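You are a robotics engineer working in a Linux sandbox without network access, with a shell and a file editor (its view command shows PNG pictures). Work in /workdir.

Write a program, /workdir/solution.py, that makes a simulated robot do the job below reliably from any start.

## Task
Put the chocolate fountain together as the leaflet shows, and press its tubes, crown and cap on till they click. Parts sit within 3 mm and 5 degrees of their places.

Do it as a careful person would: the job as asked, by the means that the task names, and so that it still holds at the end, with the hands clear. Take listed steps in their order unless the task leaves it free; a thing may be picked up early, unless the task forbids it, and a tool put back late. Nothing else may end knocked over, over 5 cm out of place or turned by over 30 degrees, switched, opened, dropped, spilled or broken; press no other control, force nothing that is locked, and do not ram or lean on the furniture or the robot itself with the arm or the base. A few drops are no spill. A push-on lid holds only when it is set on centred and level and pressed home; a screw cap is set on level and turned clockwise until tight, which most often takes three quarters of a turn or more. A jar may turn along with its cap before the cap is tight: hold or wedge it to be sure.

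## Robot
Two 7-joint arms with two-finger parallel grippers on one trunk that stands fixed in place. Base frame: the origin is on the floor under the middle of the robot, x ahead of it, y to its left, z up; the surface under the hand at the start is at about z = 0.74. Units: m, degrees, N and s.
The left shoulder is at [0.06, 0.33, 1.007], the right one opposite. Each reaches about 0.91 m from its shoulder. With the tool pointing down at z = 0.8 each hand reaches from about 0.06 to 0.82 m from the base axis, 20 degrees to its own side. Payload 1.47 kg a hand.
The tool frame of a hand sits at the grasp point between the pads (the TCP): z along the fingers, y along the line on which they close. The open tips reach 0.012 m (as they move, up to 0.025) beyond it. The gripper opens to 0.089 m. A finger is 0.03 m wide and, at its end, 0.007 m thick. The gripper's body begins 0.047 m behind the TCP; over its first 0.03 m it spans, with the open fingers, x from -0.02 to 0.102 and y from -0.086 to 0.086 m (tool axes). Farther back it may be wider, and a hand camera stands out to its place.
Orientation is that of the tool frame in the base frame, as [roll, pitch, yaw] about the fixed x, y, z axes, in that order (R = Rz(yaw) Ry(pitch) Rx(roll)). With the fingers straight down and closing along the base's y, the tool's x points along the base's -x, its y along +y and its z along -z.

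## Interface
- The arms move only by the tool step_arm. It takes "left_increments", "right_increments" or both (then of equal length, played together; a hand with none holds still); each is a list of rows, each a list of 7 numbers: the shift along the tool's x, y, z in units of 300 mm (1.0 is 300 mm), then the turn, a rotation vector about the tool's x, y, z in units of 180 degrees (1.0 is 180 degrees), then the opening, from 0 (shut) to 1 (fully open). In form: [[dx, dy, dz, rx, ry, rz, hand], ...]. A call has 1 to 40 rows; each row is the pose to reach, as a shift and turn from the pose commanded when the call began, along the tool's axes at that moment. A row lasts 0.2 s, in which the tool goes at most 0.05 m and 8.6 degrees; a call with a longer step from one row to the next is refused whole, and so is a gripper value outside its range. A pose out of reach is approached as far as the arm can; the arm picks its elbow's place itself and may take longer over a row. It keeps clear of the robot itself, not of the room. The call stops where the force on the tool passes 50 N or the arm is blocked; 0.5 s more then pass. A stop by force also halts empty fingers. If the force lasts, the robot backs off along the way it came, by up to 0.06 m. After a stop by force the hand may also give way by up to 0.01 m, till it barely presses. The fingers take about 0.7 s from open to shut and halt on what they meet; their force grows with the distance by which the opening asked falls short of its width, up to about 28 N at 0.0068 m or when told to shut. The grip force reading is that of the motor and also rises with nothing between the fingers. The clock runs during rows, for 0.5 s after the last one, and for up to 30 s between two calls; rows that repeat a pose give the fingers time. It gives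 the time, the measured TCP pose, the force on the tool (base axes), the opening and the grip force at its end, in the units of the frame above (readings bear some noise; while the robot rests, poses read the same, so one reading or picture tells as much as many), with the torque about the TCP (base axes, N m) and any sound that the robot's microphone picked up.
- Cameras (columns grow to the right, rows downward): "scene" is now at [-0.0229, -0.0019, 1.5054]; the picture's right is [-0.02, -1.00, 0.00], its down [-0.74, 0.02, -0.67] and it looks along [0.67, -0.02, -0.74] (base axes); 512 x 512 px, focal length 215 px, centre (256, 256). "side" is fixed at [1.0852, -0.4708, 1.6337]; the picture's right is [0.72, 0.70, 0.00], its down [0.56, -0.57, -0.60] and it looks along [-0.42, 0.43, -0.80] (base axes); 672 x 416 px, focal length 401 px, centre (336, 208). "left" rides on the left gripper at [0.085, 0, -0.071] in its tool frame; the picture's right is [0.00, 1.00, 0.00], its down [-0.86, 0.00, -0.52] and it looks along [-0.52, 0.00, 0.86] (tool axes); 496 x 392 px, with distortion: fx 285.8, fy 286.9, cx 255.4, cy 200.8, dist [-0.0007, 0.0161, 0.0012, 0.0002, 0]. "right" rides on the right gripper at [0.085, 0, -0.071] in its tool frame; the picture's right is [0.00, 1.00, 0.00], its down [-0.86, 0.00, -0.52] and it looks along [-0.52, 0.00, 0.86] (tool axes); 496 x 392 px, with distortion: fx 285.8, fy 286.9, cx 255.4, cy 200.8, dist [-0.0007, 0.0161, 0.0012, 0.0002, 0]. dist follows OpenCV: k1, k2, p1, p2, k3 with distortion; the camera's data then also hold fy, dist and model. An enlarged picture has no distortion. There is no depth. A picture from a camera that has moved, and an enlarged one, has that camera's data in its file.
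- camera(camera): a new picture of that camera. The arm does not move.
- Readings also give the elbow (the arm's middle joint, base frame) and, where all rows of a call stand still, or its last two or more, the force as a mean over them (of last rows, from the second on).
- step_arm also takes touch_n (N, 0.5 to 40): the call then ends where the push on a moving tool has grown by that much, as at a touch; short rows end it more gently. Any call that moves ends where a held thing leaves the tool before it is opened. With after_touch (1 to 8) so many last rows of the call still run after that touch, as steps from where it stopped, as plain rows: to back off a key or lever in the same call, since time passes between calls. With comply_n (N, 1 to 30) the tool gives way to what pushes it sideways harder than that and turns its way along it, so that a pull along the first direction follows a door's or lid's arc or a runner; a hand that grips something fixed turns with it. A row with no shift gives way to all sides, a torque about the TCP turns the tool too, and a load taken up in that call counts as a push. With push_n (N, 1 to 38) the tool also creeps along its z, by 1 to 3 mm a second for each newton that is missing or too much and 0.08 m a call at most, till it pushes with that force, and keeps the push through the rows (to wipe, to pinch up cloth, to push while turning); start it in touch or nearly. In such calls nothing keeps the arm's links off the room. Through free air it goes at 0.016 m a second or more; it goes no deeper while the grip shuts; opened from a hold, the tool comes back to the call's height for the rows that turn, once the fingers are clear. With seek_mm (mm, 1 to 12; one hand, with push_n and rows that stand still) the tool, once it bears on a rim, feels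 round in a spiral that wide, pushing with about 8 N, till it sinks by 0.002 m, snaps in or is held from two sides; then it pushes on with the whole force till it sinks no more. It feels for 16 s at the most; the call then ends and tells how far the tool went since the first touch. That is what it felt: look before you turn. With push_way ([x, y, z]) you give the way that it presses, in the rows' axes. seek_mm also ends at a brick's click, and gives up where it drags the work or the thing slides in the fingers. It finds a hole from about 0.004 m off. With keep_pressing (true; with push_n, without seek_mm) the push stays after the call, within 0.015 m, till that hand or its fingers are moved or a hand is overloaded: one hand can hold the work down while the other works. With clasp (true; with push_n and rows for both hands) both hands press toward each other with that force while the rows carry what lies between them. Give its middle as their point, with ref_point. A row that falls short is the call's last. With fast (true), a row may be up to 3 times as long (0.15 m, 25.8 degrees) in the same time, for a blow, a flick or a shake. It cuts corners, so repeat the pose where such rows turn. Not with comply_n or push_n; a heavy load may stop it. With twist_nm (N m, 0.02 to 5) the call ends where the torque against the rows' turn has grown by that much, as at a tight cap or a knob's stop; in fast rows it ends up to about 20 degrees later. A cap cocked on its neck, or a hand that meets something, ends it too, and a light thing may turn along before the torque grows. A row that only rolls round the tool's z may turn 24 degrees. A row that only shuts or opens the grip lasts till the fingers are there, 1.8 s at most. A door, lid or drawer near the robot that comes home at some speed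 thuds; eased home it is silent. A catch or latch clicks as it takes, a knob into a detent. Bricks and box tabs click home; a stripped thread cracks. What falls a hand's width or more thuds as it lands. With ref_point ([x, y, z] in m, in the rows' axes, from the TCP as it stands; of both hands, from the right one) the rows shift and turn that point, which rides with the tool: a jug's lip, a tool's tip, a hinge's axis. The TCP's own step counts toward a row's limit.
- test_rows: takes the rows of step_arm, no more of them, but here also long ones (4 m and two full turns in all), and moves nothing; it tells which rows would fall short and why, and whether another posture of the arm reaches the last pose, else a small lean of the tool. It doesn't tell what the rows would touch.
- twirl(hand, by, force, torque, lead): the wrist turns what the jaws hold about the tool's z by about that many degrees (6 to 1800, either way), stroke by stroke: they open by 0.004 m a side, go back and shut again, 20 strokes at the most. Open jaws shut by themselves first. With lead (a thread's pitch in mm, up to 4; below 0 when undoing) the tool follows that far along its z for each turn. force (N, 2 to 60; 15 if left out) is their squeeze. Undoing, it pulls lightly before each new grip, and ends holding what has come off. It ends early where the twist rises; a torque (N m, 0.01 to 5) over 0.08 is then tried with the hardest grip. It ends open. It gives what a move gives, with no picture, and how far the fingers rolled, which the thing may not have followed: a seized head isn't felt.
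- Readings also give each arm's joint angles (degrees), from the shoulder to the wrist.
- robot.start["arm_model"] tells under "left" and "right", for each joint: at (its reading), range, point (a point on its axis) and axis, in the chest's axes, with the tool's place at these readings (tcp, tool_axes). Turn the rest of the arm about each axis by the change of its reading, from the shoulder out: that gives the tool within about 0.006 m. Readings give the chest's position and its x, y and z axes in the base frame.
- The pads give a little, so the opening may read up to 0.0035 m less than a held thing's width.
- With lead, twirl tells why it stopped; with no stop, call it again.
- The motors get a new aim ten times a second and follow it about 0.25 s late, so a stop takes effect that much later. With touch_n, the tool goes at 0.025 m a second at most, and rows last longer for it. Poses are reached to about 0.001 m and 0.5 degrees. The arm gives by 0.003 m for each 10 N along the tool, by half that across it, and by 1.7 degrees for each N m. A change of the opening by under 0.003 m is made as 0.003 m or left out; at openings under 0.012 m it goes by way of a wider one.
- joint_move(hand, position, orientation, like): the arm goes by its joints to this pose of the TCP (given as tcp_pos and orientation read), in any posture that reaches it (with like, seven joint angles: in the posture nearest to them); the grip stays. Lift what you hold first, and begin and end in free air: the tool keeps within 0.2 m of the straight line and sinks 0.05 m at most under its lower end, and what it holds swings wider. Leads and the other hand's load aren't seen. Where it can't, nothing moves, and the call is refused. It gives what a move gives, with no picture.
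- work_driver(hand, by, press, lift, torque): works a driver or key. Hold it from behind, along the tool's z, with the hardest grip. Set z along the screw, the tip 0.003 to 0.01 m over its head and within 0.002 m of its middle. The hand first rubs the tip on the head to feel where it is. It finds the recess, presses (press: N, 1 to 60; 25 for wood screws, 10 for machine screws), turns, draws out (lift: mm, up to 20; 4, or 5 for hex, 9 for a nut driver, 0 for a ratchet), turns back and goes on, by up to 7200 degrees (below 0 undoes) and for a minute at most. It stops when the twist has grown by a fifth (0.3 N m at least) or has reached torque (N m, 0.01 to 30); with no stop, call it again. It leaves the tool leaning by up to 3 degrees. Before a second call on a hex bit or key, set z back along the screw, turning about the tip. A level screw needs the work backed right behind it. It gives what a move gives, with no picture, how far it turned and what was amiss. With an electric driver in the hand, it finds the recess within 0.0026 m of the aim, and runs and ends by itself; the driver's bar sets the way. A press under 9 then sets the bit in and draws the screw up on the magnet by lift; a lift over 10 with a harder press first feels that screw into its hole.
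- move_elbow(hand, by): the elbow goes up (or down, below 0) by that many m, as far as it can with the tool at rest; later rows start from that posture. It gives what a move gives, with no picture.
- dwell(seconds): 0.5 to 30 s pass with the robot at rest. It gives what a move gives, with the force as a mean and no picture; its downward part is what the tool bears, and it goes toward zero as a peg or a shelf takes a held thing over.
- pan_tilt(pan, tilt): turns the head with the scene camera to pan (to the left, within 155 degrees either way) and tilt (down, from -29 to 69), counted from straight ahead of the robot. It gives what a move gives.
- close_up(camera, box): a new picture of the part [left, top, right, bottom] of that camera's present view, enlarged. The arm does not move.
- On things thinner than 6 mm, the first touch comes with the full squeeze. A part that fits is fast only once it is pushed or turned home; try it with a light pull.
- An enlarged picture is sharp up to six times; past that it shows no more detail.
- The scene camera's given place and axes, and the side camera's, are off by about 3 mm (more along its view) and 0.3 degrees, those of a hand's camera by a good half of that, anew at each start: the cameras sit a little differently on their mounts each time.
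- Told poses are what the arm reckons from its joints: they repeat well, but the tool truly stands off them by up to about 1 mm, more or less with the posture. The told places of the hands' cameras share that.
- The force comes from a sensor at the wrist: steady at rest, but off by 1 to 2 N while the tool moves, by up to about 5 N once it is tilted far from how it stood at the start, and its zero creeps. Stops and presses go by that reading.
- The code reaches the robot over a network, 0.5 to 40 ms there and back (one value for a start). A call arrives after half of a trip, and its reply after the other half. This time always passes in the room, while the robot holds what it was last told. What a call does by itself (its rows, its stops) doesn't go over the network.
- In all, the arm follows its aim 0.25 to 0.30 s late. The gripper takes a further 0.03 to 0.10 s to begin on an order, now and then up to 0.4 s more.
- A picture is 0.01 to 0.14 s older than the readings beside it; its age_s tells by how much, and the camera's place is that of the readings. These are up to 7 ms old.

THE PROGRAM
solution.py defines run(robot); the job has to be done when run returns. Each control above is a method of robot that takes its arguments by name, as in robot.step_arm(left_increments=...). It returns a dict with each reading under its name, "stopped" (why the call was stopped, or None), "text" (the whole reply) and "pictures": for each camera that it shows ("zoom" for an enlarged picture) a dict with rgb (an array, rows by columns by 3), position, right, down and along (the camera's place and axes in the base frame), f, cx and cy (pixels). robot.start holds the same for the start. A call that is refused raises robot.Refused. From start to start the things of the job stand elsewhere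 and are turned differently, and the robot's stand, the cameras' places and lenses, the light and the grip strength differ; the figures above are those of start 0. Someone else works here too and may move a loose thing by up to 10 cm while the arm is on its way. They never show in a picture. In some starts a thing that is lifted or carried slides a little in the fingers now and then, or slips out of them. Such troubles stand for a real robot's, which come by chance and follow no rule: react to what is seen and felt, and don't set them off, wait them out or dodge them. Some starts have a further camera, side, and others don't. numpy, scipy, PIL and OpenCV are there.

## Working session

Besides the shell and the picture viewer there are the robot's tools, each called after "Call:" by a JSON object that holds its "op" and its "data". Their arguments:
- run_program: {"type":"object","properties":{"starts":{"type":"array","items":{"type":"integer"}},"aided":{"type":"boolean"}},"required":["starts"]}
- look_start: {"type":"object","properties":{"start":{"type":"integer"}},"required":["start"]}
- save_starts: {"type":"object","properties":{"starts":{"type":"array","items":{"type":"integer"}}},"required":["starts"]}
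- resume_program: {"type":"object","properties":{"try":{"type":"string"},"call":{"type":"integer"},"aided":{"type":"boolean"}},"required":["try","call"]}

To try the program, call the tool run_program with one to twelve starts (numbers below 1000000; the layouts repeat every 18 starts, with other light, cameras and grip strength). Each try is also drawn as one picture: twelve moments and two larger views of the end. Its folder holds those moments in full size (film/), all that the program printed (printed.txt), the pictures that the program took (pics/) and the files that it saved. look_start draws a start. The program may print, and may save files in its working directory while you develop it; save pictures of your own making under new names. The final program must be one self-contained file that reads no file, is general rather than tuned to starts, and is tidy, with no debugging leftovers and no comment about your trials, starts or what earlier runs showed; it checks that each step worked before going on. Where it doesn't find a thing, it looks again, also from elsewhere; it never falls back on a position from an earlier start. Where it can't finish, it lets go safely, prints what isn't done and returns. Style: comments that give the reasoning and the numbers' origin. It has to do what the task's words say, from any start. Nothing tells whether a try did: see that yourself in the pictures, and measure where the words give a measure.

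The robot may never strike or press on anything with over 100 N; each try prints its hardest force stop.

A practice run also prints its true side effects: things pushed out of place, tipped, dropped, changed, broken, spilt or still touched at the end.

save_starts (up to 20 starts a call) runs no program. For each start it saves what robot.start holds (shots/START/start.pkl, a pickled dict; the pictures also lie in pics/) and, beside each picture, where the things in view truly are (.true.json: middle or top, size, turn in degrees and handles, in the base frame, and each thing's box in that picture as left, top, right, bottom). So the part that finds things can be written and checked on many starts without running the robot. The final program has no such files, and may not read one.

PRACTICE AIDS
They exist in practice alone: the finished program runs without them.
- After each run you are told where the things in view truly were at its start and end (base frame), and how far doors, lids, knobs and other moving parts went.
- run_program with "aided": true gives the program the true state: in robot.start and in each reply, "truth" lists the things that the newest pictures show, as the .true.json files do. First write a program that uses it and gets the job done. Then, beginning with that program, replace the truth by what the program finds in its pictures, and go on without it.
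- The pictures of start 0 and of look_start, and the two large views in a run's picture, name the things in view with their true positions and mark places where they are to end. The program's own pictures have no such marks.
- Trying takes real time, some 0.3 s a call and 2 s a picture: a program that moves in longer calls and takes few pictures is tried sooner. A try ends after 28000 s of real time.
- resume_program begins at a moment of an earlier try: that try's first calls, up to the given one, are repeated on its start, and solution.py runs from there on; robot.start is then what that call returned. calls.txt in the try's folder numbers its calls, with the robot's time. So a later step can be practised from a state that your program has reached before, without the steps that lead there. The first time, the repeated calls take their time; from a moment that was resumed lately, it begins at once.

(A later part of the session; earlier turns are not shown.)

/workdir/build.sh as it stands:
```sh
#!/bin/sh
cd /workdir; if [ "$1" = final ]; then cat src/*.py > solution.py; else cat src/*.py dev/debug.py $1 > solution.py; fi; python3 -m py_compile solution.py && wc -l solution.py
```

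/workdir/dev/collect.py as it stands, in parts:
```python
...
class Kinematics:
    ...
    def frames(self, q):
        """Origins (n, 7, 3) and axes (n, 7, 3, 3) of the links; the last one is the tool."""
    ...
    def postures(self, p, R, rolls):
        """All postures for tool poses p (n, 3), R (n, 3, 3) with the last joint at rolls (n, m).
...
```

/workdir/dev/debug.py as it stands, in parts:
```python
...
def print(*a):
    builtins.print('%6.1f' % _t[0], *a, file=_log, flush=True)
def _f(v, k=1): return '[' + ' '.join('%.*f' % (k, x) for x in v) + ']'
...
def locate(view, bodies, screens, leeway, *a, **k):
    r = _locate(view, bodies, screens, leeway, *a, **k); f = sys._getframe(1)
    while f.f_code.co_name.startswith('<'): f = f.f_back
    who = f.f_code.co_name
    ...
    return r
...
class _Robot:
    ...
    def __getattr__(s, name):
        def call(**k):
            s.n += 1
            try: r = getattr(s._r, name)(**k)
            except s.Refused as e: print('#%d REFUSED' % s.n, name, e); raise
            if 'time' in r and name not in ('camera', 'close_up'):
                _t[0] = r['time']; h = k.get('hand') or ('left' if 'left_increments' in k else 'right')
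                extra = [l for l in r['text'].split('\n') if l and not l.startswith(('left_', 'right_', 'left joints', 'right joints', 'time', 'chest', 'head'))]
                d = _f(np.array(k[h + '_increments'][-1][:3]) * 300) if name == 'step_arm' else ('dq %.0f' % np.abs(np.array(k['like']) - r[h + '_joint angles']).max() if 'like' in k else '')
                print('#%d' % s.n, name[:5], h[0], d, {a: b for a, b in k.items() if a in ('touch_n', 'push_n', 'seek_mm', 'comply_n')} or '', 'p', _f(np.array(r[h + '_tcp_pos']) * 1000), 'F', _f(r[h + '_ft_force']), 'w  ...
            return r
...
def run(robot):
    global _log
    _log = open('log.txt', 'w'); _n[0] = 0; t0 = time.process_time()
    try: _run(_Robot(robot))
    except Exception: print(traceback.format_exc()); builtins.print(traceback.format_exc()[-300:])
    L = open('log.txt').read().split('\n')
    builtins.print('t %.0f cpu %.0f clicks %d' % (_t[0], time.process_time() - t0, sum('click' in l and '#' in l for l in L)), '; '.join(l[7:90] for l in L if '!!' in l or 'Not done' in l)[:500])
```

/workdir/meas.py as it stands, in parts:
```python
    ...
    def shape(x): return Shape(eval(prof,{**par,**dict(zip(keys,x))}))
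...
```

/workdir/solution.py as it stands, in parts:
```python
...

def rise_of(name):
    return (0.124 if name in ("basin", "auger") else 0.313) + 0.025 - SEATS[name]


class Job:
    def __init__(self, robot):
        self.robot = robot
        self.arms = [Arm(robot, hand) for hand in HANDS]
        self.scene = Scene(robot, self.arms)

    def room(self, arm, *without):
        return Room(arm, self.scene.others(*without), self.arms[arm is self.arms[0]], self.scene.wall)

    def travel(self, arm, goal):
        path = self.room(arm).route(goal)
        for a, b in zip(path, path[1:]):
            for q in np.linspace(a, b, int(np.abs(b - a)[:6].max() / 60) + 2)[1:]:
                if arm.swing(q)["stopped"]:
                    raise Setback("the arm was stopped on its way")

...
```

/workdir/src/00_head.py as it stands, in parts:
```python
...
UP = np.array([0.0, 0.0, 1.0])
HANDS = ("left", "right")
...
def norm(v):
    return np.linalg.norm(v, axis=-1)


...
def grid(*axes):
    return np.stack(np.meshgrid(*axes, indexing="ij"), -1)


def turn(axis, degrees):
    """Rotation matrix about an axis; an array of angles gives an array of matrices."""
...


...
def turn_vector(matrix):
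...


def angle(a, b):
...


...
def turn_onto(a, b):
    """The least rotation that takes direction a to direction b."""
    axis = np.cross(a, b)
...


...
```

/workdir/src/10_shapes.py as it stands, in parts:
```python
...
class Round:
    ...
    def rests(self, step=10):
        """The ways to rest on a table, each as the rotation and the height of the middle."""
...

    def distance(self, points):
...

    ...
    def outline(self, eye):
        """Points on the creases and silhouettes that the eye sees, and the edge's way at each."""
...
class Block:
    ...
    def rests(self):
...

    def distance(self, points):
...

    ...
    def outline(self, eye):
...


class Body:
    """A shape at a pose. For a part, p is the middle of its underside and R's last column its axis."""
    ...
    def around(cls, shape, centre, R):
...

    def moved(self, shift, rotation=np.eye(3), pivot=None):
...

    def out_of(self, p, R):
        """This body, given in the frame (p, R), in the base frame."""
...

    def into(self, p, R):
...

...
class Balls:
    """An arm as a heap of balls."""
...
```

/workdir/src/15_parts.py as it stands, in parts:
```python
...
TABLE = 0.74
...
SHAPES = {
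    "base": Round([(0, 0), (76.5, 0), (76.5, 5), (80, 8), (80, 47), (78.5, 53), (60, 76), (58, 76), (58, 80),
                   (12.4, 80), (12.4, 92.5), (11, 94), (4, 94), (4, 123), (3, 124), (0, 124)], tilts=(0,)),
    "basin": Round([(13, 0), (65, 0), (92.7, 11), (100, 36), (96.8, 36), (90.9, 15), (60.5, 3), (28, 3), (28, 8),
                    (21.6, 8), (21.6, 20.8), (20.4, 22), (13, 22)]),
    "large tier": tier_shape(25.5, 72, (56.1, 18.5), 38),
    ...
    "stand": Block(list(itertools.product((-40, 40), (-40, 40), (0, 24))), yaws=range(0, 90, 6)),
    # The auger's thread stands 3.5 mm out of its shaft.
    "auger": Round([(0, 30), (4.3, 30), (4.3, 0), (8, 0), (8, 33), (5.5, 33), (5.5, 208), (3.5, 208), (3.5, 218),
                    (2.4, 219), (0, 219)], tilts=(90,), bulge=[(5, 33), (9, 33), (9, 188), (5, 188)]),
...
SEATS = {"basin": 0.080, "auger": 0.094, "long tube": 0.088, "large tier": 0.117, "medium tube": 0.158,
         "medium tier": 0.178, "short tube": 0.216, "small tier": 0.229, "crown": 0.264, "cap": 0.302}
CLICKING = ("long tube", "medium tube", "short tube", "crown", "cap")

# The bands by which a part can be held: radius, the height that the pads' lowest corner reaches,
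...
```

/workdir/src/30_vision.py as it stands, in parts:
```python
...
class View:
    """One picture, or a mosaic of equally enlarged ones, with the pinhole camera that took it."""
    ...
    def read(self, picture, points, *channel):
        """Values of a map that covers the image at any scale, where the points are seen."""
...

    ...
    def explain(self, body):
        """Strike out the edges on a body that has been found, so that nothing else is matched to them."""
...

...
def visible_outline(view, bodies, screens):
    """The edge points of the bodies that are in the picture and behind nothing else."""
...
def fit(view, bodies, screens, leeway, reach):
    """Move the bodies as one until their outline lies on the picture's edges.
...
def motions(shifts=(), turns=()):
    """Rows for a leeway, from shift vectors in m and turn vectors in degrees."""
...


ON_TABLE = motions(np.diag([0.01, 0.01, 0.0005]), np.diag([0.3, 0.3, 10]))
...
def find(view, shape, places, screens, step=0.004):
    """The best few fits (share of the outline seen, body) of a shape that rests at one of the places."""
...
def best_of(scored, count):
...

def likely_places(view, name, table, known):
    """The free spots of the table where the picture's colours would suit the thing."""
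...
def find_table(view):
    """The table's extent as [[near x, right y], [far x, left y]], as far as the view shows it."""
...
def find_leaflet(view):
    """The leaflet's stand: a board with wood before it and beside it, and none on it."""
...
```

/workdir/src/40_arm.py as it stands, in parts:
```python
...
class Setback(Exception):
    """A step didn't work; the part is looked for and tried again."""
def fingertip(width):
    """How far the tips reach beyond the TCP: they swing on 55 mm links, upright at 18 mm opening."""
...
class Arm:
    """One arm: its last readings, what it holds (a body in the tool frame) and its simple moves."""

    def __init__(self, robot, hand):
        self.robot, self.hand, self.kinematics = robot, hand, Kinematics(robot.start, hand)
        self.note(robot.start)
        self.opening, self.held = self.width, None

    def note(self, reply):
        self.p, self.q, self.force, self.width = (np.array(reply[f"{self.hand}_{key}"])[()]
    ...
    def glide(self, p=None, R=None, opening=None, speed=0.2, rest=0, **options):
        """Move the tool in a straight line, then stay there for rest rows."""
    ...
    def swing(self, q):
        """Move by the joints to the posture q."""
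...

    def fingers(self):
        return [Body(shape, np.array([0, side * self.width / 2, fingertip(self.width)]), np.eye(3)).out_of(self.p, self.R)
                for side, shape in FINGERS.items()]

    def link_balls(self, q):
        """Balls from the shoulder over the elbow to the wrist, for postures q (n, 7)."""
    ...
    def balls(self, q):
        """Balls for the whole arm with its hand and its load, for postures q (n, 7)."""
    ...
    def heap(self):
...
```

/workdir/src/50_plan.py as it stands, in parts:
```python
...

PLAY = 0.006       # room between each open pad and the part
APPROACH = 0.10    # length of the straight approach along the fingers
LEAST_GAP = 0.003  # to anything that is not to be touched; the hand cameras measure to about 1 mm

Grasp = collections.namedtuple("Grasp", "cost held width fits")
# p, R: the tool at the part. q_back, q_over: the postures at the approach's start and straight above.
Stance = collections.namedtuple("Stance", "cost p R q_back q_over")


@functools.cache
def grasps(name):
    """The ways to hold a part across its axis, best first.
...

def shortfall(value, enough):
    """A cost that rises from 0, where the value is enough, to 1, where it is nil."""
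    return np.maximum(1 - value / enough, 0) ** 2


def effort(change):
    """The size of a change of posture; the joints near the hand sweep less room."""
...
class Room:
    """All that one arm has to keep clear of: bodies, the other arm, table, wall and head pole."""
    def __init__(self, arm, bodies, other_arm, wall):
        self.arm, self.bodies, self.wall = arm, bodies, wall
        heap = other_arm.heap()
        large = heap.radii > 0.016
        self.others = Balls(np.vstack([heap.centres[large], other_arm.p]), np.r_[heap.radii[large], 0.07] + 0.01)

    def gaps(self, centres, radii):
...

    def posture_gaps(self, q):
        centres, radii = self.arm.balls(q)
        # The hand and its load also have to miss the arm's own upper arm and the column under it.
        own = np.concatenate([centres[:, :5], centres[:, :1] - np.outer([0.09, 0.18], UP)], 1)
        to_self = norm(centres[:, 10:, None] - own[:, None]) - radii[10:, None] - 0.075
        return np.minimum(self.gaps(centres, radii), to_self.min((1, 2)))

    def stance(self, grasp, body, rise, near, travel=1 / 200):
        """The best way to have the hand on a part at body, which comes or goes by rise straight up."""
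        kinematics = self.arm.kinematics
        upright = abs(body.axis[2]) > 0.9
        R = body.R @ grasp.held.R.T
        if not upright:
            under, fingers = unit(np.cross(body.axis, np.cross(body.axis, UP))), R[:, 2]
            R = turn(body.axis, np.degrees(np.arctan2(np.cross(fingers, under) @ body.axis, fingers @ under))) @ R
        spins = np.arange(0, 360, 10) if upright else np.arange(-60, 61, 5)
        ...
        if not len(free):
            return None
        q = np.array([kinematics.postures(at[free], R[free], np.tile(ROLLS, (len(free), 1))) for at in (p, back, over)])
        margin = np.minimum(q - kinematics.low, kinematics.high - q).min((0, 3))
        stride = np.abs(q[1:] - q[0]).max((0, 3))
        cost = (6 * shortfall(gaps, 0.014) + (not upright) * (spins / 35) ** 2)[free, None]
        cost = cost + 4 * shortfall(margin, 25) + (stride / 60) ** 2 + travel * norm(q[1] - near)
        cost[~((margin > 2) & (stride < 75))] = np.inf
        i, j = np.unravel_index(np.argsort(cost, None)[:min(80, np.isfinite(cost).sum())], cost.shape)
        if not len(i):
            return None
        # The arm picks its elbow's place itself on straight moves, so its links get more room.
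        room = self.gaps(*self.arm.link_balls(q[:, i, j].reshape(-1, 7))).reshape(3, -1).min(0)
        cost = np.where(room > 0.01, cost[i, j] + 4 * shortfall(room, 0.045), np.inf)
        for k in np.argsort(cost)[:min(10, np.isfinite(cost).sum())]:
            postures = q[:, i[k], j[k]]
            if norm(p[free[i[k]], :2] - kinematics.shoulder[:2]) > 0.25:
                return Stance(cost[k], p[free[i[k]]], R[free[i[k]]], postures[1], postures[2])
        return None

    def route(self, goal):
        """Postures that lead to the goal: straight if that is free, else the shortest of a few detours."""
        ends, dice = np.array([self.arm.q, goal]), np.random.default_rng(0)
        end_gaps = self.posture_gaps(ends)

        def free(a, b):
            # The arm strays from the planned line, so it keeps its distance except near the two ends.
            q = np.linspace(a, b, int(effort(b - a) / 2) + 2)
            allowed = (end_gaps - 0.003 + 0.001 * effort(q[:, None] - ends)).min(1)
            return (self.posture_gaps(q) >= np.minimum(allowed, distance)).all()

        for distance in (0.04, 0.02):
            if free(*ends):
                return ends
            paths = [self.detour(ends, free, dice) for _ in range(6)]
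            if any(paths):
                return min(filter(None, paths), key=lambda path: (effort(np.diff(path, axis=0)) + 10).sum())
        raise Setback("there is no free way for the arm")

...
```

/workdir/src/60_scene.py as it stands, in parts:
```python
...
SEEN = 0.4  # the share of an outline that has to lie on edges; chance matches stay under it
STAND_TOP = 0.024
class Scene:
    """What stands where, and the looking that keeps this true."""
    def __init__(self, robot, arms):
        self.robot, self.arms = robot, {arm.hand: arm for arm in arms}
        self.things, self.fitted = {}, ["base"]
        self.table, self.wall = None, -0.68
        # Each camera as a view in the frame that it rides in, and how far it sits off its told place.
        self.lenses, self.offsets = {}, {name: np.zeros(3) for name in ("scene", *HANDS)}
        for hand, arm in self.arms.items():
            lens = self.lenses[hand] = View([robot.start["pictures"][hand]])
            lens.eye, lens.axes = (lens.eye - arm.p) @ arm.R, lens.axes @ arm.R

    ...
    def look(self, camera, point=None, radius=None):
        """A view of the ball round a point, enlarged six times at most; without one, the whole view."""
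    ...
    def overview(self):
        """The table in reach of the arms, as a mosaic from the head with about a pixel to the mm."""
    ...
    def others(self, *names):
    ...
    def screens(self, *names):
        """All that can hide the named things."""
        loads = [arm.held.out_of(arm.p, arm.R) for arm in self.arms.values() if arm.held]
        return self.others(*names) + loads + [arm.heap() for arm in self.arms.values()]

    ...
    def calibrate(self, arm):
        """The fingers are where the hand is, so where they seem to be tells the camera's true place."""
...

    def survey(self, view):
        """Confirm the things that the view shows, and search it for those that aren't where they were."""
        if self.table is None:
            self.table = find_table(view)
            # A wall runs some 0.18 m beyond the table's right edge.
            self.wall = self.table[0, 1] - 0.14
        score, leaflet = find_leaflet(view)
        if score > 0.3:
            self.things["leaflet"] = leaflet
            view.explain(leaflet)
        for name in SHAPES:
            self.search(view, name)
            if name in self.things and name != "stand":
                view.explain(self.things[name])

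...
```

```bash
cd /workdir && python3 - <<'EOF'
s=open('src/15_parts.py').read()
s=s.replace("(8, 0), (8, 33), (5.5, 33), (5.5, 208)","(8.1, 0), (8.1, 33), (5, 33), (5, 208)").replace("stands 3.5 mm","stands 4 mm")
s=s.replace('''CLICKING = ("long tube", "medium tube", "short tube", "crown", "cap")
''','''
# The parts that click, each with the opening and the height (mm) at which fingertips can press it.
CLICKING = {"long tube": (40, 70), "medium tube": (34, 58), "short tube": (30, 48), "crown": (43, 33), "cap": (0, 22)}
''')
s+='''

def rise_of(name):
    """How far over its seat a part passes 25 mm above the drive pin or the auger's tip."""
    top = SHAPES["base"].height if name in ("basin", "auger") else SEATS["auger"] + SHAPES["auger"].height
    return top + 0.025 - SEATS[name]


def joint_depth(name):
    """How far over its seat a part first meets the pin, neck or spigot that it slides onto."""
    return {"auger": 0.030, "tier": 0.018, "cap": 0.011}.get(name.split()[-1], 0.014)
'''
open('src/15_parts.py','w').write(s)

s=open('src/40_arm.py').read()
s=s.replace("        self.opening, self.held = self.width, None\n","        self.opening, self.load, self.held = self.width, None, None\n        self.refused = np.full((1, 7), np.inf)\n")
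s=s.replace("what it holds (a body in the tool frame) and its simple moves","its load (a name, and held as a body in the tool frame), its moves")
s=s.replace("    def fingers(self):","""    def carried(self):
        return self.held.out_of(self.p, self.R)

    def fingers(self):""")
open('src/40_arm.py','w').write(s)

s=open('src/50_plan.py').read()
s=s.replace('''def shortfall(''','''def presses(name):
    """The ways to set the fingertips on a part, in the form of grasps: flat, or by a corner."""
    width, height = np.array(CLICKING[name]) / 1000
    for lean in (0, -30, -45, -60, 30, 75):
        R = turn([0, 1, 0], 180 - lean)
        corner = np.array([-0.015 * np.sign(lean), 0, fingertip(width)])
        yield Grasp(abs(lean) / 40, Body(SHAPES[name], corner - height * R[:, 2], R), width, False)


def shortfall(''')
a=s.index('    def posture_gaps'); b=s.index('    def stance')
s=s[:a]+'''    def own_gaps(self, q):
        """The gap between the hand and its own arm or the column under that; nil at refused postures."""
        centres, radii = self.arm.balls(q)
        own = np.concatenate([centres[:, :8], centres[:, :1] - np.outer([0.09, 0.18], UP)], 1)
        outer = (np.arange(len(radii)) >= 10) & (radii < 0.04)
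        gaps = norm(centres[:, outer, None] - own[:, None]) - radii[outer, None] - np.r_[radii[:8], 0.075, 0.075]
        return np.where(effort(q[:, None] - self.arm.refused).min(1) < 12, -1, gaps.min((1, 2)) + 0.02)

    def posture_gaps(self, q):
        return np.minimum(self.gaps(*self.arm.balls(q)), self.own_gaps(q))

'''+s[b:]
a=s.index('        room = self.gaps(*self.arm.link_balls'); b=s.index('    def route')
s=s[:a]+'''        postures = q[:, i, j].reshape(-1, 7)
        room = np.minimum(self.gaps(*self.arm.link_balls(postures)), self.own_gaps(postures)).reshape(3, -1).min(0)
        cost = np.where(room > 0.015, cost[i, j] + 6 * shortfall(room, 0.06), np.inf)
        k = cost.argmin()
        return Stance(cost[k], p[free[i[k]]], R[free[i[k]]], *q[1:, i[k], j[k]]) if np.isfinite(cost[k]) else None

'''+s[b:]
s=s.replace("[:min(80, np.isfinite","[:min(60, np.isfinite")
s+='''

def best_plan(rooms, choices, body, target=None, rise=LIFT):
    """The cheapest way for any of the arms to take a part at body and, if given, to leave it at target."""
    best = Plan(np.inf, None, None, None)
    for grasp, room in itertools.product(choices, rooms):
        if grasp.cost + 1 < best.cost:
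            take = room.stance(grasp, body, LIFT, room.arm.q)
            if take and grasp.cost + take.cost < best.cost:
                leave = room.stance(grasp, target, rise, take.q_over) if target else take._replace(cost=0)
                if leave and grasp.cost + take.cost + leave.cost < best.cost:
                    best = Plan(grasp.cost + take.cost + leave.cost, room.arm, grasp, take)
    return best if best.arm else None
'''
s=s.replace("LEAST_GAP =","LIFT = 0.08        # height of the straight lift off the table\nLEAST_GAP =")
s=s.replace('''q_back q_over")
''','''q_back q_over")
Plan = collections.namedtuple("Plan", "cost arm grasp stance")
''')
open('src/50_plan.py','w').write(s)

s=open('src/60_scene.py').read()
s=s.replace("[arm.held.out_of(arm.p, arm.R) for arm in","[arm.carried() for arm in")
a=s.index('    def survey(self')
s=s[:a]+'''    def in_sight(self, view, name):
        body = self.things[name]
        return len(visible_outline(view, [body], self.screens(name))[0]) > 0.55 * len(body.outline(view.eye)[0])

    def survey(self, view):
        """Confirm the things that the view shows, and search it for those that aren't where they were."""
        if "base" in self.things:
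            error = self.fountain_error(view)
            if error is None or norm(error) > 0.004:
                self.refind_fountain(view)
        for name in [name for name in self.things if name in SHAPES and name not in self.fitted]:
            if self.in_sight(view, name):
                body = self.things.pop(name)
                (body,), share = locate(view, [body], self.screens(), 0.7 * ON_TABLE, 0.004)
                if share > SEEN - 0.05:
                    self.things[name] = body
        for body in self.others("stand"):
            view.explain(body)
        for name in SHAPES:
            if name not in self.things and name not in [arm.load for arm in self.arms.values()]:
                share, body = self.search(view, name)
                if share > SEEN:
                    self.things[name] = body
                    view.explain(body)

    def search(self, view, name):
        """The best match in the view for a thing, with the share of its outline that is seen."""
        if name == "auger" and "stand" in self.things:
            share, body = self.auger_on(view, self.things["stand"])
            if share > SEEN - 0.1:
                return 1.0, body
        found = find(view, SHAPES[name], likely_places(view, name, self.table, self.others()), self.screens())
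        if name == "stand" and "auger" not in self.fitted:
            # A plain brown block is easily mistaken; the auger that stands on it is not.
            found = [(share + self.auger_on(view, body)[0], body) for share, body in found]
        return best_of([*found, (0.0, None)], 1)[0]

    def auger_on(self, view, stand):
        auger = Body(SHAPES["auger"], stand.p + STAND_TOP * UP, np.eye(3))
        (auger,), share = fit(view, [auger], self.screens("auger", "stand"), motions(0.002 * np.eye(3)[:2]), 0.003)
        return share, auger

    def refind_fountain(self, view):
        error = self.fountain_error(view, 0.08)
        if error is not None:
            self.shift(self.fitted, error)

    def fountain_error(self, view, leeway=0.006):
        """How far the fountain stands from where it is thought to, or None if it isn't seen."""
        bodies = [self.things[name] for name in self.fitted if name != "auger"]
        screens = self.screens(*self.fitted)
        seen, share = locate(view, bodies, screens, motions(np.diag([leeway, leeway, 0.001])), max(0.002, leeway / 25))
        if share > SEEN and len(visible_outline(view, seen, screens)[0]) > 45:
            return (seen[0].p - bodies[0].p) * [1, 1, 0]
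        return None

    def see_fountain(self, camera, height, radius):
        return self.fountain_error(self.look(camera, self.things["base"].p + height * UP, radius))

    def see_part(self, arm, name):
        """Measure a loose part from close by."""
        body = self.things[name]
        view = self.look(arm.hand, body.centre, 1.2 * body.shape.size + 0.012)
        guesses, lying = [body], abs(body.axis[2]) < 0.9
        if name == "cap" and lying:
            # From afar the cap is hardly more than a dark spot, and its ends look alike.
            guesses = [body.moved(0, turn(UP, yaw)) for yaw in range(0, 360, 30)]
        leeway = motions(np.diag([0.01, 0.01, 0.001]), np.diag([1, 1, 10]) if lying else 0.15 * np.eye(3))
        (body,), share = max((locate(view, [guess], self.screens(name), leeway) for guess in guesses),
                             key=lambda result: result[1])
        if share < SEEN:
            raise Setback(f"the {name} isn't where it was")
        self.things[name] = body

    def see_load(self, arm):
        """Measure how the part sits in the hand: it can slide and swivel in the plane of the pads."""
        body, screens = arm.carried(), self.others() + [arm.heap()]
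        view = self.look(arm.hand, body.centre, 1.2 * body.shape.size + 0.008)
        results = []
        for slide, swivel in ((0.002, 0.2), (0.008, 12)):
            leeway = motions(np.diag([slide, 0.0007, slide]) @ arm.R.T, np.diag([0.5, swivel, 0.5]) @ arm.R.T)
            results.append(locate(view, [body], screens, leeway, 0.0015))
        ((still,), still_share), ((free,), free_share) = results
        # The slim auger's lean toward the camera can't be told to better than 3 degrees.
        doubtful = arm.load == "auger" and angle(free.axis, body.axis) < 3
        seen, share = (still, still_share) if doubtful or still_share > free_share + 0.05 else (free, free_share)
        if share < SEEN - 0.1:
            raise Setback(f"the {arm.load} isn't seen in the hand")
        arm.held = seen.into(arm.p, arm.R)

    def shift(self, names, by):
        for name in names:
            self.things[name] = self.things[name].moved(by)
'''
open('src/60_scene.py','w').write(s)
EOF
cat > src/70_job.py <<'EOF'


# ---------------------------------------------------------------------------------------------
# The job
# ---------------------------------------------------------------------------------------------

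PARK = np.array([-30.0, -38, 0, 122, 0, 85])  # the first six joints: the hand is out of the head's view
TOUCH = 5       # N; the force reading wanders by 1 to 2 N while the tool moves
FULL_PRESS = 42  # N; push fits take up to 35 N, and the arm stops by itself at 50 N


class Job:
    def __init__(self, robot):
        self.robot = robot
        self.arms = [Arm(robot, hand) for hand in HANDS]
        self.scene = Scene(robot, self.arms)
        self.clicked = set()

    def other(self, arm):
        return self.arms[arm is self.arms[0]]

    def room(self, arm, *without):
        return Room(arm, self.scene.others(*without), self.other(arm), self.scene.wall)

    # ----- Getting about

    def travel(self, arm, goal):
        """Go to a posture in legs so short that the robot takes each of them straight by its joints."""
        for _ in range(4):
            path = self.room(arm).route(goal)
            for q in np.vstack([np.linspace(a, b, int(effort(b - a) / 50) + 2)[1:] for a, b in zip(path, path[1:])]):
                try:
                    stopped = arm.swing(q)["stopped"]
                except self.robot.Refused:
                    arm.refused = np.vstack([arm.refused, q])
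                    break
                if stopped:
                    raise Setback("the arm was stopped on its way")
            else:
                return
            if effort(arm.refused[-1] - goal) < 12:
                break
        raise Setback("the robot refuses the way")

    def park(self, arm):
        if np.abs(PARK - arm.q[:6]).max() > 12:
            self.travel(arm, np.r_[PARK, np.clip(arm.q[6], -150, 150)])

    def bring(self, arm, point, axis=UP, **options):
        """Move the carried part so that its underside is at the point and its axis as given."""
        R = turn_onto(arm.carried().axis, axis) @ arm.R
        reply = arm.glide(point - R @ arm.held.p, R, **options)
        self.check_grip(arm)
        return reply

    def check_grip(self, arm):
        if arm.width < 0.004:
            raise Setback(f"the {arm.load} has slipped out of the hand")

    # ----- Looking

    def begin(self):
        """Calibrate the hand cameras, find everything, and then set the head camera right by the base."""
        scene = self.scene
        for arm in self.arms:
            calibrated = scene.calibrate(arm)
            arm.glide(np.r_[arm.p[:2], 1.15])
            self.park(arm)
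            if not calibrated:
                scene.calibrate(arm)
        self.robot.pan_tilt(pan=0, tilt=50)
        scene.lenses["scene"] = View([self.robot.camera(camera="scene")["pictures"]["scene"]])
        self.look_around()
        plan = best_plan([self.room(arm) for arm in self.arms], grasps("basin"), scene.seat("basin"))
        self.travel(plan.arm, plan.stance.q_back)
        error = scene.fountain_error(scene.look(plan.arm.hand, scene.things["base"].centre, 0.11), 0.012)
        if error is not None:
            scene.offsets["scene"] += error
            scene.shift(list(scene.things), error)

    def look_around(self):
        scene = self.scene
        for arm in self.arms:
            self.park(arm)
        view = scene.overview()
        if scene.table is None:
            scene.table = find_table(view)
            # A wall runs some 0.18 m beyond the table's right edge.
            scene.wall = scene.table[0, 1] - 0.14
        score, leaflet = find_leaflet(view)
        if score > 0.3:
            scene.things["leaflet"] = leaflet
        scene.survey(view)

    # ----- Taking and leaving parts

    def plan(self, name, aside):
        """A plan to fit the part; failing that, or to put it aside, a plan and a place on the table."""
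        scene, body = self.scene, self.scene.things[name]
        rooms, fitting = [self.room(arm, name) for arm in self.arms], [grasp for grasp in grasps(name) if grasp.fits]
        plan = not aside and best_plan(rooms, fitting, body, scene.seat(name), rise_of(name))
        if plan:
            return plan, None
        usable = [grasp for grasp in grasps(name) if best_plan(rooms, [grasp], body)][:25]
        options = []
        for spot, (R, height) in itertools.product(self.free_spots(name), body.shape.rests(45)):
            place = Body.around(body.shape, spot + height * UP, R)
            plan = place.axis[2] > -0.9 and best_plan(rooms, usable, body, place)
            sequel = plan and best_plan(rooms, fitting[:12], place, scene.seat(name), rise_of(name))
            if sequel:
                options.append((-plan.cost - sequel.cost, plan, place))
        if not options:
            raise Setback(f"there is no way to take hold of the {name}")
        return best_of(options, 1)[0][1:]

    def free_spots(self, name):
        """For each hand, the handiest place on the table with room all round."""
        (near, right), (_, left) = self.scene.table
        spots = grid(np.arange(near + 0.1, 0.7, 0.02), np.arange(right + 0.1, left - 0.1, 0.02), [TABLE]).reshape(-1, 3)
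        bodies = self.scene.others(name) + [self.scene.seat("basin").moved(-SEATS["basin"] * UP)]
        room = np.min([body.distance(spots + 0.015 * UP) for body in bodies], 0)
        return [spots[np.argmax(np.minimum(room, 0.11) - 0.1 * norm(spots[:, :2] - [0.45, y]))] for y in (0.15, -0.15)]

    def pick(self, name, aside=False):
        """Take the part up. Returns the arm, and the place where the part has to be set down first, if any."""
        scene = self.scene
        for _ in range(3):
            (_, arm, grasp, stance), place = self.plan(name, aside)
            self.park(self.other(arm))
            arm.glide(opening=grasp.width + 2 * PLAY)
            self.travel(arm, stance.q_back)
            scene.see_part(arm, name)
            stance = self.room(arm, name).stance(grasp, scene.things[name], LIFT, arm.q, travel=0.1)
            if stance and self.is_close(arm, stance.p - APPROACH * stance.R[:, 2], stance.R):
                break
        else:
            raise Setback(f"the hand found no stance at the {name}")
        for short in (APPROACH - 0.01, 0.012, 0):
            if arm.glide(stance.p - short * stance.R[:, 2], stance.R, touch_n=TOUCH)["stopped"]:
                break
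        if norm(arm.p - stance.p) < 0.003:
            arm.glide(opening=0, rest=2)
        if abs(arm.width - grasp.width) > 0.003:
            arm.glide(opening=grasp.width + 2 * PLAY)
            arm.glide(stance.p - APPROACH * stance.R[:, 2], speed=0.1)
            raise Setback(f"the fingers didn't close on the {name}")
        arm.load, arm.held = name, scene.things.pop(name).into(arm.p, arm.R)
        arm.held = arm.held.moved(-arm.held.centre * [0, 1, 0])
        arm.glide(arm.p + LIFT * UP, speed=0.06)
        self.check_grip(arm)
        scene.see_load(arm)
        return arm, place

    def is_close(self, arm, p, R):
        return norm(p - arm.p) < 0.035 and norm(turn_vector(R @ arm.R.T)) < np.radians(20)

    def hover(self, arm, target, rise):
        """Carry the load to hang over its target, in a stance that suits the way it now sits in the hand."""
        for _ in range(3):
            stance = self.room(arm).stance(Grasp(0, arm.held, arm.width, True), target, rise, arm.q)
            if not stance:
                break
            self.travel(arm, stance.q_over)
            before = arm.held
            self.check_grip(arm)
            self.scene.see_load(arm)
            if norm(arm.held.p - before.p) < 0.004 and angle(arm.held.axis, before.axis) < 3:
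                return
        raise Setback(f"the {arm.load} sits badly in the hand")

    def let_go(self, arm, body):
        self.scene.things[arm.load], arm.load, arm.held = body, None, None
        arm.glide(opening=arm.width + 2 * PLAY, rest=1)
        arm.glide(arm.p - APPROACH * arm.R[:, 2], speed=0.1)

    def set_down(self, arm, place):
        self.hover(arm, place, LIFT)
        self.bring(arm, place.p - 0.004 * UP, place.axis, touch_n=3)
        self.let_go(arm, place)

    # ----- Fitting parts

    def height(self, arm):
        """How far the carried part is over its seat."""
        return arm.carried().p[2] - self.scene.seat(arm.load).p[2]

    def lower(self, arm, height):
        """Lower the part to a height over its seat; if it comes to bear on a rim, feel for the hole."""
        for _ in range(3):
            stopped = self.bring(arm, self.scene.seat(arm.load).p + height * UP, touch_n=TOUCH)["stopped"]
            if not stopped or self.height(arm) < max(height, 0) + 0.005:
                return
            arm.glide(push_n=8, seek_mm=4, push_way=(-UP @ arm.R).tolist(), rest=3)
            self.scene.see_load(arm)
            if self.height(arm) < max(height, 0) + 0.005:
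                return
        raise Setback(f"the {arm.load} doesn't slide on")

    def put(self, arm, name):
        scene, depth = self.scene, joint_depth(name)
        self.hover(arm, scene.seat(name), rise_of(name))
        scene.see_fountain("scene", 0.1, 0.14)
        self.bring(arm, scene.seat(name).p + (rise_of(name) - 0.005) * UP)
        if self.height(arm) > depth + 0.025:
            self.lower(arm, depth + 0.02)
            scene.see_load(arm)
        error = scene.see_fountain(arm.hand, SEATS[name], 0.05)
        if error is not None:
            scene.shift(scene.fitted, error)
        # The arm ignores changes under 1 mm, so it is centred in the course of longer steps down.
        for height in (depth + 0.012, depth + 0.004, -0.003):
            if self.height(arm) > max(height, 0.003):
                self.lower(arm, height)
        if name in CLICKING and self.press(arm, FULL_PRESS if "tube" in name else 10):
            self.clicked.add(name)
        scene.fitted.append(name)
        self.let_go(arm, scene.seat(name))

    def press(self, arm, force):
        """From a touch, press straight down in steps of about 4 N till a click is heard, then ease off."""
        zero, clicked = arm.force, False
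        for _ in range(20):
            load = arm.force - zero
            if clicked or load[2] > force - 3:
                break
            # The arm gives by about 0.2 mm a newton: going with the side force keeps the push straight.
            reply = arm.glide(arm.p + np.r_[0.0002 * load[:2], -0.002], rest=2)
            clicked = heard_click(reply)
            if reply["stopped"]:
                break
        arm.glide(arm.p + 0.00045 * max(arm.force[2] - zero[2], 0) * UP, speed=0.03)
        return clicked

    def press_down(self, name):
        """Press a part that already sits in place with the fingertips."""
        seat = self.scene.seat(name)
        plan = best_plan([self.room(arm, name) for arm in self.arms], list(presses(name)), seat)
        if not plan:
            raise Setback(f"there is no way to press the {name}")
        arm, stance = plan.arm, plan.stance
        self.park(self.other(arm))
        arm.glide(opening=plan.grasp.width)
        self.travel(arm, stance.q_back)
        for above in (0.015, 0.006, -0.004):
            if arm.glide(stance.p + above * UP, stance.R, touch_n=3)["stopped"]:
                break
        if norm(arm.p - stance.p) < 0.007 and self.press(arm, FULL_PRESS):
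            self.clicked.add(name)
        arm.glide(arm.p + 0.01 * UP)
        arm.glide(stance.p - APPROACH * stance.R[:, 2], speed=0.1)

    def make_room(self):
        """Put aside the parts that the basin would cover."""
        scene = self.scene
        for name in list(SEATS)[2:]:
            body = scene.things[name]
            if norm(body.centre - scene.things["base"].p) < 0.22:
                before = list(SEATS)[:list(SEATS).index(name)]
                bodies = scene.others(name, *before) + [scene.seat(part) for part in before]
                if not best_plan([Room(arm, bodies, self.other(arm), scene.wall) for arm in self.arms], grasps(name), body):
                    self.set_down(*self.pick(name, aside=True))

    def install(self, name):
        if name == "basin":
            self.make_room()
        for _ in range(3):
            if name in self.scene.fitted:
                break
            if name not in self.scene.things:
                raise Setback(f"the {name} isn't to be seen")
            arm, place = self.pick(name)
            if place:
                self.set_down(arm, place)
            else:
                self.put(arm, name)
        if name in CLICKING and name not in self.clicked:
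            self.press_down(name)

    def recover(self):
        for arm in self.arms:
            if arm.load and arm.width < 0.004:
                arm.load, arm.held = None, None
            if arm.load:
                raise RuntimeError("still holding")
        self.look_around()


def heard_click(reply):
    return any(line.startswith("heard") and ("snap" in line or "click" in line) for line in reply["text"].splitlines())


def run(robot):
    job = Job(robot)
    job.begin()
    for name in SEATS:
        for attempt in range(3):
            try:
                job.install(name)
                break
            except Setback:
                job.recover()
        else:
            return
    for arm in job.arms:
        job.park(arm)
EOF
python3 - <<'EOF'
s=open('/workdir/src/50_plan.py').read()
s=s.replace('''        heap = other_arm.heap()
        large = heap.radii > 0.016
        self.others = Balls(np.vstack([heap.centres[large], other_arm.p]), np.r_[heap.radii[large], 0.07] + 0.01)
''','''        # Only one arm works at a time; the other is parked, with its hand turned any way.
        q = np.r_[PARK, 0]
        (centres,), radii = other_arm.link_balls(q)
        (origins,), (axes,) = other_arm.kinematics.frames(q)
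        hand = origins[-1] - np.outer([0.01, 0.08, 0.16, 0.24], axes[-1, :, 2])
        self.others = Balls(np.vstack([centres, hand]), np.r_[radii + 0.01, 0.07, 0.11, 0.07, 0.07])
''').replace("PLAY = 0.006","PARK = np.array([-30.0, -38, 0, 122, 0, 85])  # the first six joints: the hand is out of the head's view\nPLAY = 0.006")
open('/workdir/src/50_plan.py','w').write(s)
s=open('/workdir/src/70_job.py').read()
s=s.replace("PARK = np.array([-30.0, -38, 0, 122, 0, 85])  # the first six joints: the hand is out of the head's view\n","")
open('/workdir/src/70_job.py','w').write(s)
s=open('/workdir/dev/debug.py').read()
s=s.replace("print('#%d REFUSED' % s.n, name, e)","print('#%d !! REFUSED' % s.n, name, _f(k.get('like', []), 0), e)").replace("sum('click' in l and '#' in l for l in L)","sum('snap' in l and '#' in l for l in L)").replace("traceback.format_exc()[-300:]","traceback.format_exc()[-120:]")
open('/workdir/dev/debug.py','w').write(s)
EOF
./build.sh
```

```text
1486 solution.py
```

Call:
{"op": "run_program", "data": {"starts": [7,0,1,2]}}

```text
start 7: the program ran to its end; ended at 83 s after 71 calls; force stops 0; side effects: none; picture: runs/012_start7/film.png
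truly, at the start (base frame, m): fountain base middle [0.422, 0.047, 0.802], turned 89.0 degrees; fountain basin middle [0.537, 0.282, 0.758], turned 83.0 degrees; auger middle [0.598, -0.125, 0.873], turned -127.0 degrees; large tier middle [0.347, -0.244, 0.759], turned 176.0 degrees; medium tier middle [0.437, -0.436, 0.757], turned -114.0 degrees; small tier middle [0.762, -0.094, 0.756], turned 68.0 degrees; long tower tube middle [0.613, 0.055, 0.768], turned 154.0 degrees; medium tower tube middle [0.719, 0.173, 0.766], turned 7.0 degrees; short tower tube middle [0.738, 0.378, 0.762], turned 59.0 degrees; crown middle [0.712, -0.406, 0.756], turned -69.0 degrees; auger cap middle [0.507, -0.099, 0.749], turned 16.0 degrees; auger stand middle [0.598, -0.125, 0.766], turned -127.0 degrees
truly, at the end (base frame, m): fountain base middle [0.422, 0.047, 0.802], turned 89.0 degrees; fountain basin middle [0.423, 0.047, 0.838], turned 52.0 degrees; auger middle [0.598, -0.125, 0.873], turned -127.0 degrees; large tier middle [0.347, -0.244, 0.759], turned 176.0 degrees; medium tier middle [0.437, -0.436, 0.757], turned -114.0 degrees; small tier middle [0.762, -0.094, 0.756], turned 68.0 degrees; long tower tube middle [0.613, 0.055, 0.768], turned 154.0 degrees; medium tower tube middle [0.719, 0.173, 0.766], turned 7.0 degrees; short tower tube middle [0.738, 0.378, 0.762], turned 59.0 degrees; crown middle [0.712, -0.406, 0.756], turned -69.0 degrees; auger cap middle [0.507, -0.099, 0.749], turned 16.0 degrees
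t 75 cpu 45 clicks 0 !! SETBACK in pick there is no way to take hold of the auger; !! SETBACK in pick there is no way to take hold of the auger; !! SETBACK in pick there is no way to take hold of the auger

start 0: the program ran to its end; ended at 88 s after 60 calls; force stops 0; side effects: choc auger is still touched; picture: runs/012_start0/film.png
truly, at the start (base frame, m): fountain base middle [0.497, 0.004, 0.802], turned 86.0 degrees; fountain basin middle [0.547, 0.324, 0.758], turned 26.0 degrees; auger middle [0.776, -0.171, 0.873], turned -127.0 degrees; large tier middle [0.606, -0.182, 0.759], turned -95.0 degrees; medium tier middle [0.449, -0.391, 0.757], turned 136.0 degrees; small tier middle [0.675, -0.34, 0.756], turned -98.0 degrees; long tower tube middle [0.781, 0.412, 0.768], turned 42.0 degrees; medium tower tube middle [0.676, 0.068, 0.766], turned 179.0 degrees; short tower tube middle [0.728, 0.183, 0.762], turned 151.0 degrees; crown middle [0.779, -0.407, 0.756], turned -84.0 degrees; auger cap middle [0.459, -0.106, 0.749], turned 175.0 degrees
truly, at the end (base frame, m): fountain base middle [0.497, 0.004, 0.802], turned 86.0 degrees; fountain basin middle [0.497, 0.004, 0.838], turned -14.0 degrees; auger middle [0.776, -0.17, 0.953], turned -126.0 degrees; large tier middle [0.606, -0.182, 0.759], turned -95.0 degrees; medium tier middle [0.449, -0.391, 0.757], turned 136.0 degrees; small tier middle [0.675, -0.34, 0.756], turned -98.0 degrees; long tower tube middle [0.781, 0.412, 0.768], turned 42.0 degrees; medium tower tube middle [0.676, 0.068, 0.766], turned 179.0 degrees; short tower tube middle [0.728, 0.183, 0.762], turned 151.0 degrees; crown middle [0.779, -0.407, 0.756], turned -84.0 degrees; auger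 cap middle [0.459, -0.106, 0.749], turned 175.0 degrees; auger stand middle [0.776, -0.17, 0.766], turned -127.0 degrees
~~~~~^^
  File "solution.py", line 1402, in recover
    raise RuntimeError("still holding")
RuntimeError: still holding

t 87 cpu 35 clicks 0 #57 !! REFUSED joint_move [7 32 7 95 -82 -28 -125] it found no way there; nothing m; #58 !! REFUSED joint_move [-3 21 10 98 -74 -31 -112] it found no way there; nothing; #59 !! REFUSED joint_move [1 28 -4 81 -78 -23 -111] it found no way there; nothing ; #60 !! REFUSED joint_move [15 17 5 93 -95 -26 -124] it found no way there; nothing ; !! SETBACK in put the robot refuses the way

start 1: the program ran to its end; ended at 487 s after 336 calls; force stops 0; side effects: none; picture: runs/012_start1/film.png
truly, at the start (base frame, m): fountain base middle [0.538, -0.014, 0.802], turned -180.0 degrees; fountain basin middle [0.6, 0.2, 0.758], turned -90.0 degrees; auger middle [0.737, -0.208, 0.873], turned -107.0 degrees; large tier middle [0.523, -0.2, 0.759], turned -74.0 degrees; medium tier middle [0.502, -0.516, 0.757], turned -122.0 degrees; small tier middle [0.809, -0.344, 0.756], turned -58.0 degrees; long tower tube middle [0.693, 0.03, 0.768], turned 76.0 degrees; medium tower tube middle [0.76, 0.251, 0.766], turned -166.0 degrees; short tower tube middle [0.737, 0.391, 0.762], turned -159.0 degrees; crown middle [0.785, -0.505, 0.756], turned -114.0 degrees; auger cap middle [0.682, -0.048, 0.749], turned 99.0 degrees
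truly, at the end (base frame, m): fountain base middle [0.538, -0.014, 0.802], turned -179.0 degrees; fountain basin middle [0.538, -0.014, 0.838], turned -120.0 degrees; auger middle [0.538, -0.014, 0.944], turned -153.0 degrees; large tier middle [0.537, -0.014, 0.877], turned -74.0 degrees; medium tier middle [0.538, -0.014, 0.937], turned -92.0 degrees; small tier middle [0.537, -0.015, 0.986], turned -8.0 degrees; long tower tube middle [0.538, -0.014, 0.87], turned -29.0 degrees; medium tower tube middle [0.538, -0.014, 0.934], turned 64.0 degrees; short tower tube middle [0.538, -0.014, 0.987], turned 60.0 degrees; crown middle [0.538, -0.014, 1.021], turned -55.0 degrees; auger cap middle [0.682, -0.048, 0.749], turned 99.0 degrees
t 470 cpu 80 clicks 4 !! SETBACK in pick there is no way to take hold of the cap; !! SETBACK in pick there is no way to take hold of the cap; !! SETBACK in pick there is no way to take hold of the cap

start 2: the program ran to its end; ended at 577 s after 395 calls; force stops 0; side effects: none; picture: runs/012_start2/film.png
truly, at the start (base frame, m): fountain base middle [0.418, 0.179, 0.802], turned 157.0 degrees; fountain basin middle [0.617, 0.456, 0.758], turned -91.0 degrees; auger middle [0.621, -0.124, 0.873], turned -91.0 degrees; large tier middle [0.431, -0.057, 0.759], turned -112.0 degrees; medium tier middle [0.442, -0.249, 0.757], turned -8.0 degrees; small tier middle [0.863, -0.145, 0.756], turned 29.0 degrees; long tower tube middle [0.798, 0.053, 0.768], turned -32.0 degrees; medium tower tube middle [0.593, 0.259, 0.766], turned 33.0 degrees; short tower tube middle [0.716, 0.264, 0.762], turned 151.0 degrees; crown middle [0.571, -0.414, 0.756], turned 127.0 degrees; auger cap middle [0.591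, 0.053, 0.749], turned 159.0 degrees; auger stand middle [0.621, -0.124, 0.766], turned -91.0 degrees; leaflet middle [0.902, 0.372, 0.873], turned -85.0 degrees
truly, at the end (base frame, m): fountain base middle [0.418, 0.179, 0.802], turned 157.0 degrees; fountain basin middle [0.418, 0.179, 0.838], turned -120.0 degrees; auger middle [0.418, 0.179, 0.944], turned -48.0 degrees; large tier middle [0.418, 0.179, 0.877], turned -122.0 degrees; medium tier middle [0.418, 0.18, 0.937], turned -40.0 degrees; small tier middle [0.418, 0.18, 0.986], turned 43.0 degrees; long tower tube middle [0.418, 0.179, 0.87], turned 29.0 degrees; medium tower tube middle [0.418, 0.179, 0.934], turned 67.0 degrees; short tower tube middle [0.418, 0.179, 0.987], turned 25.0 degrees; crown middle [0.418, 0.179, 1.021], turned -123.0 degrees; auger cap middle [0.591, 0.053, 0.749], turned 159.0 degrees
t 556 cpu 118 clicks 4 !! SETBACK in pick the basin has slipped out of the hand; !! SETBACK in pick the fingers didn't close on the medium tier; !! SETBACK in pick the short tube has slipped out of the hand; !! SETBACK in pick there is no way to take hold of the cap; !! SETBACK in pick there is no way to take hold of the cap; !! SETBACK in pick there is no way to take hold of the cap
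```

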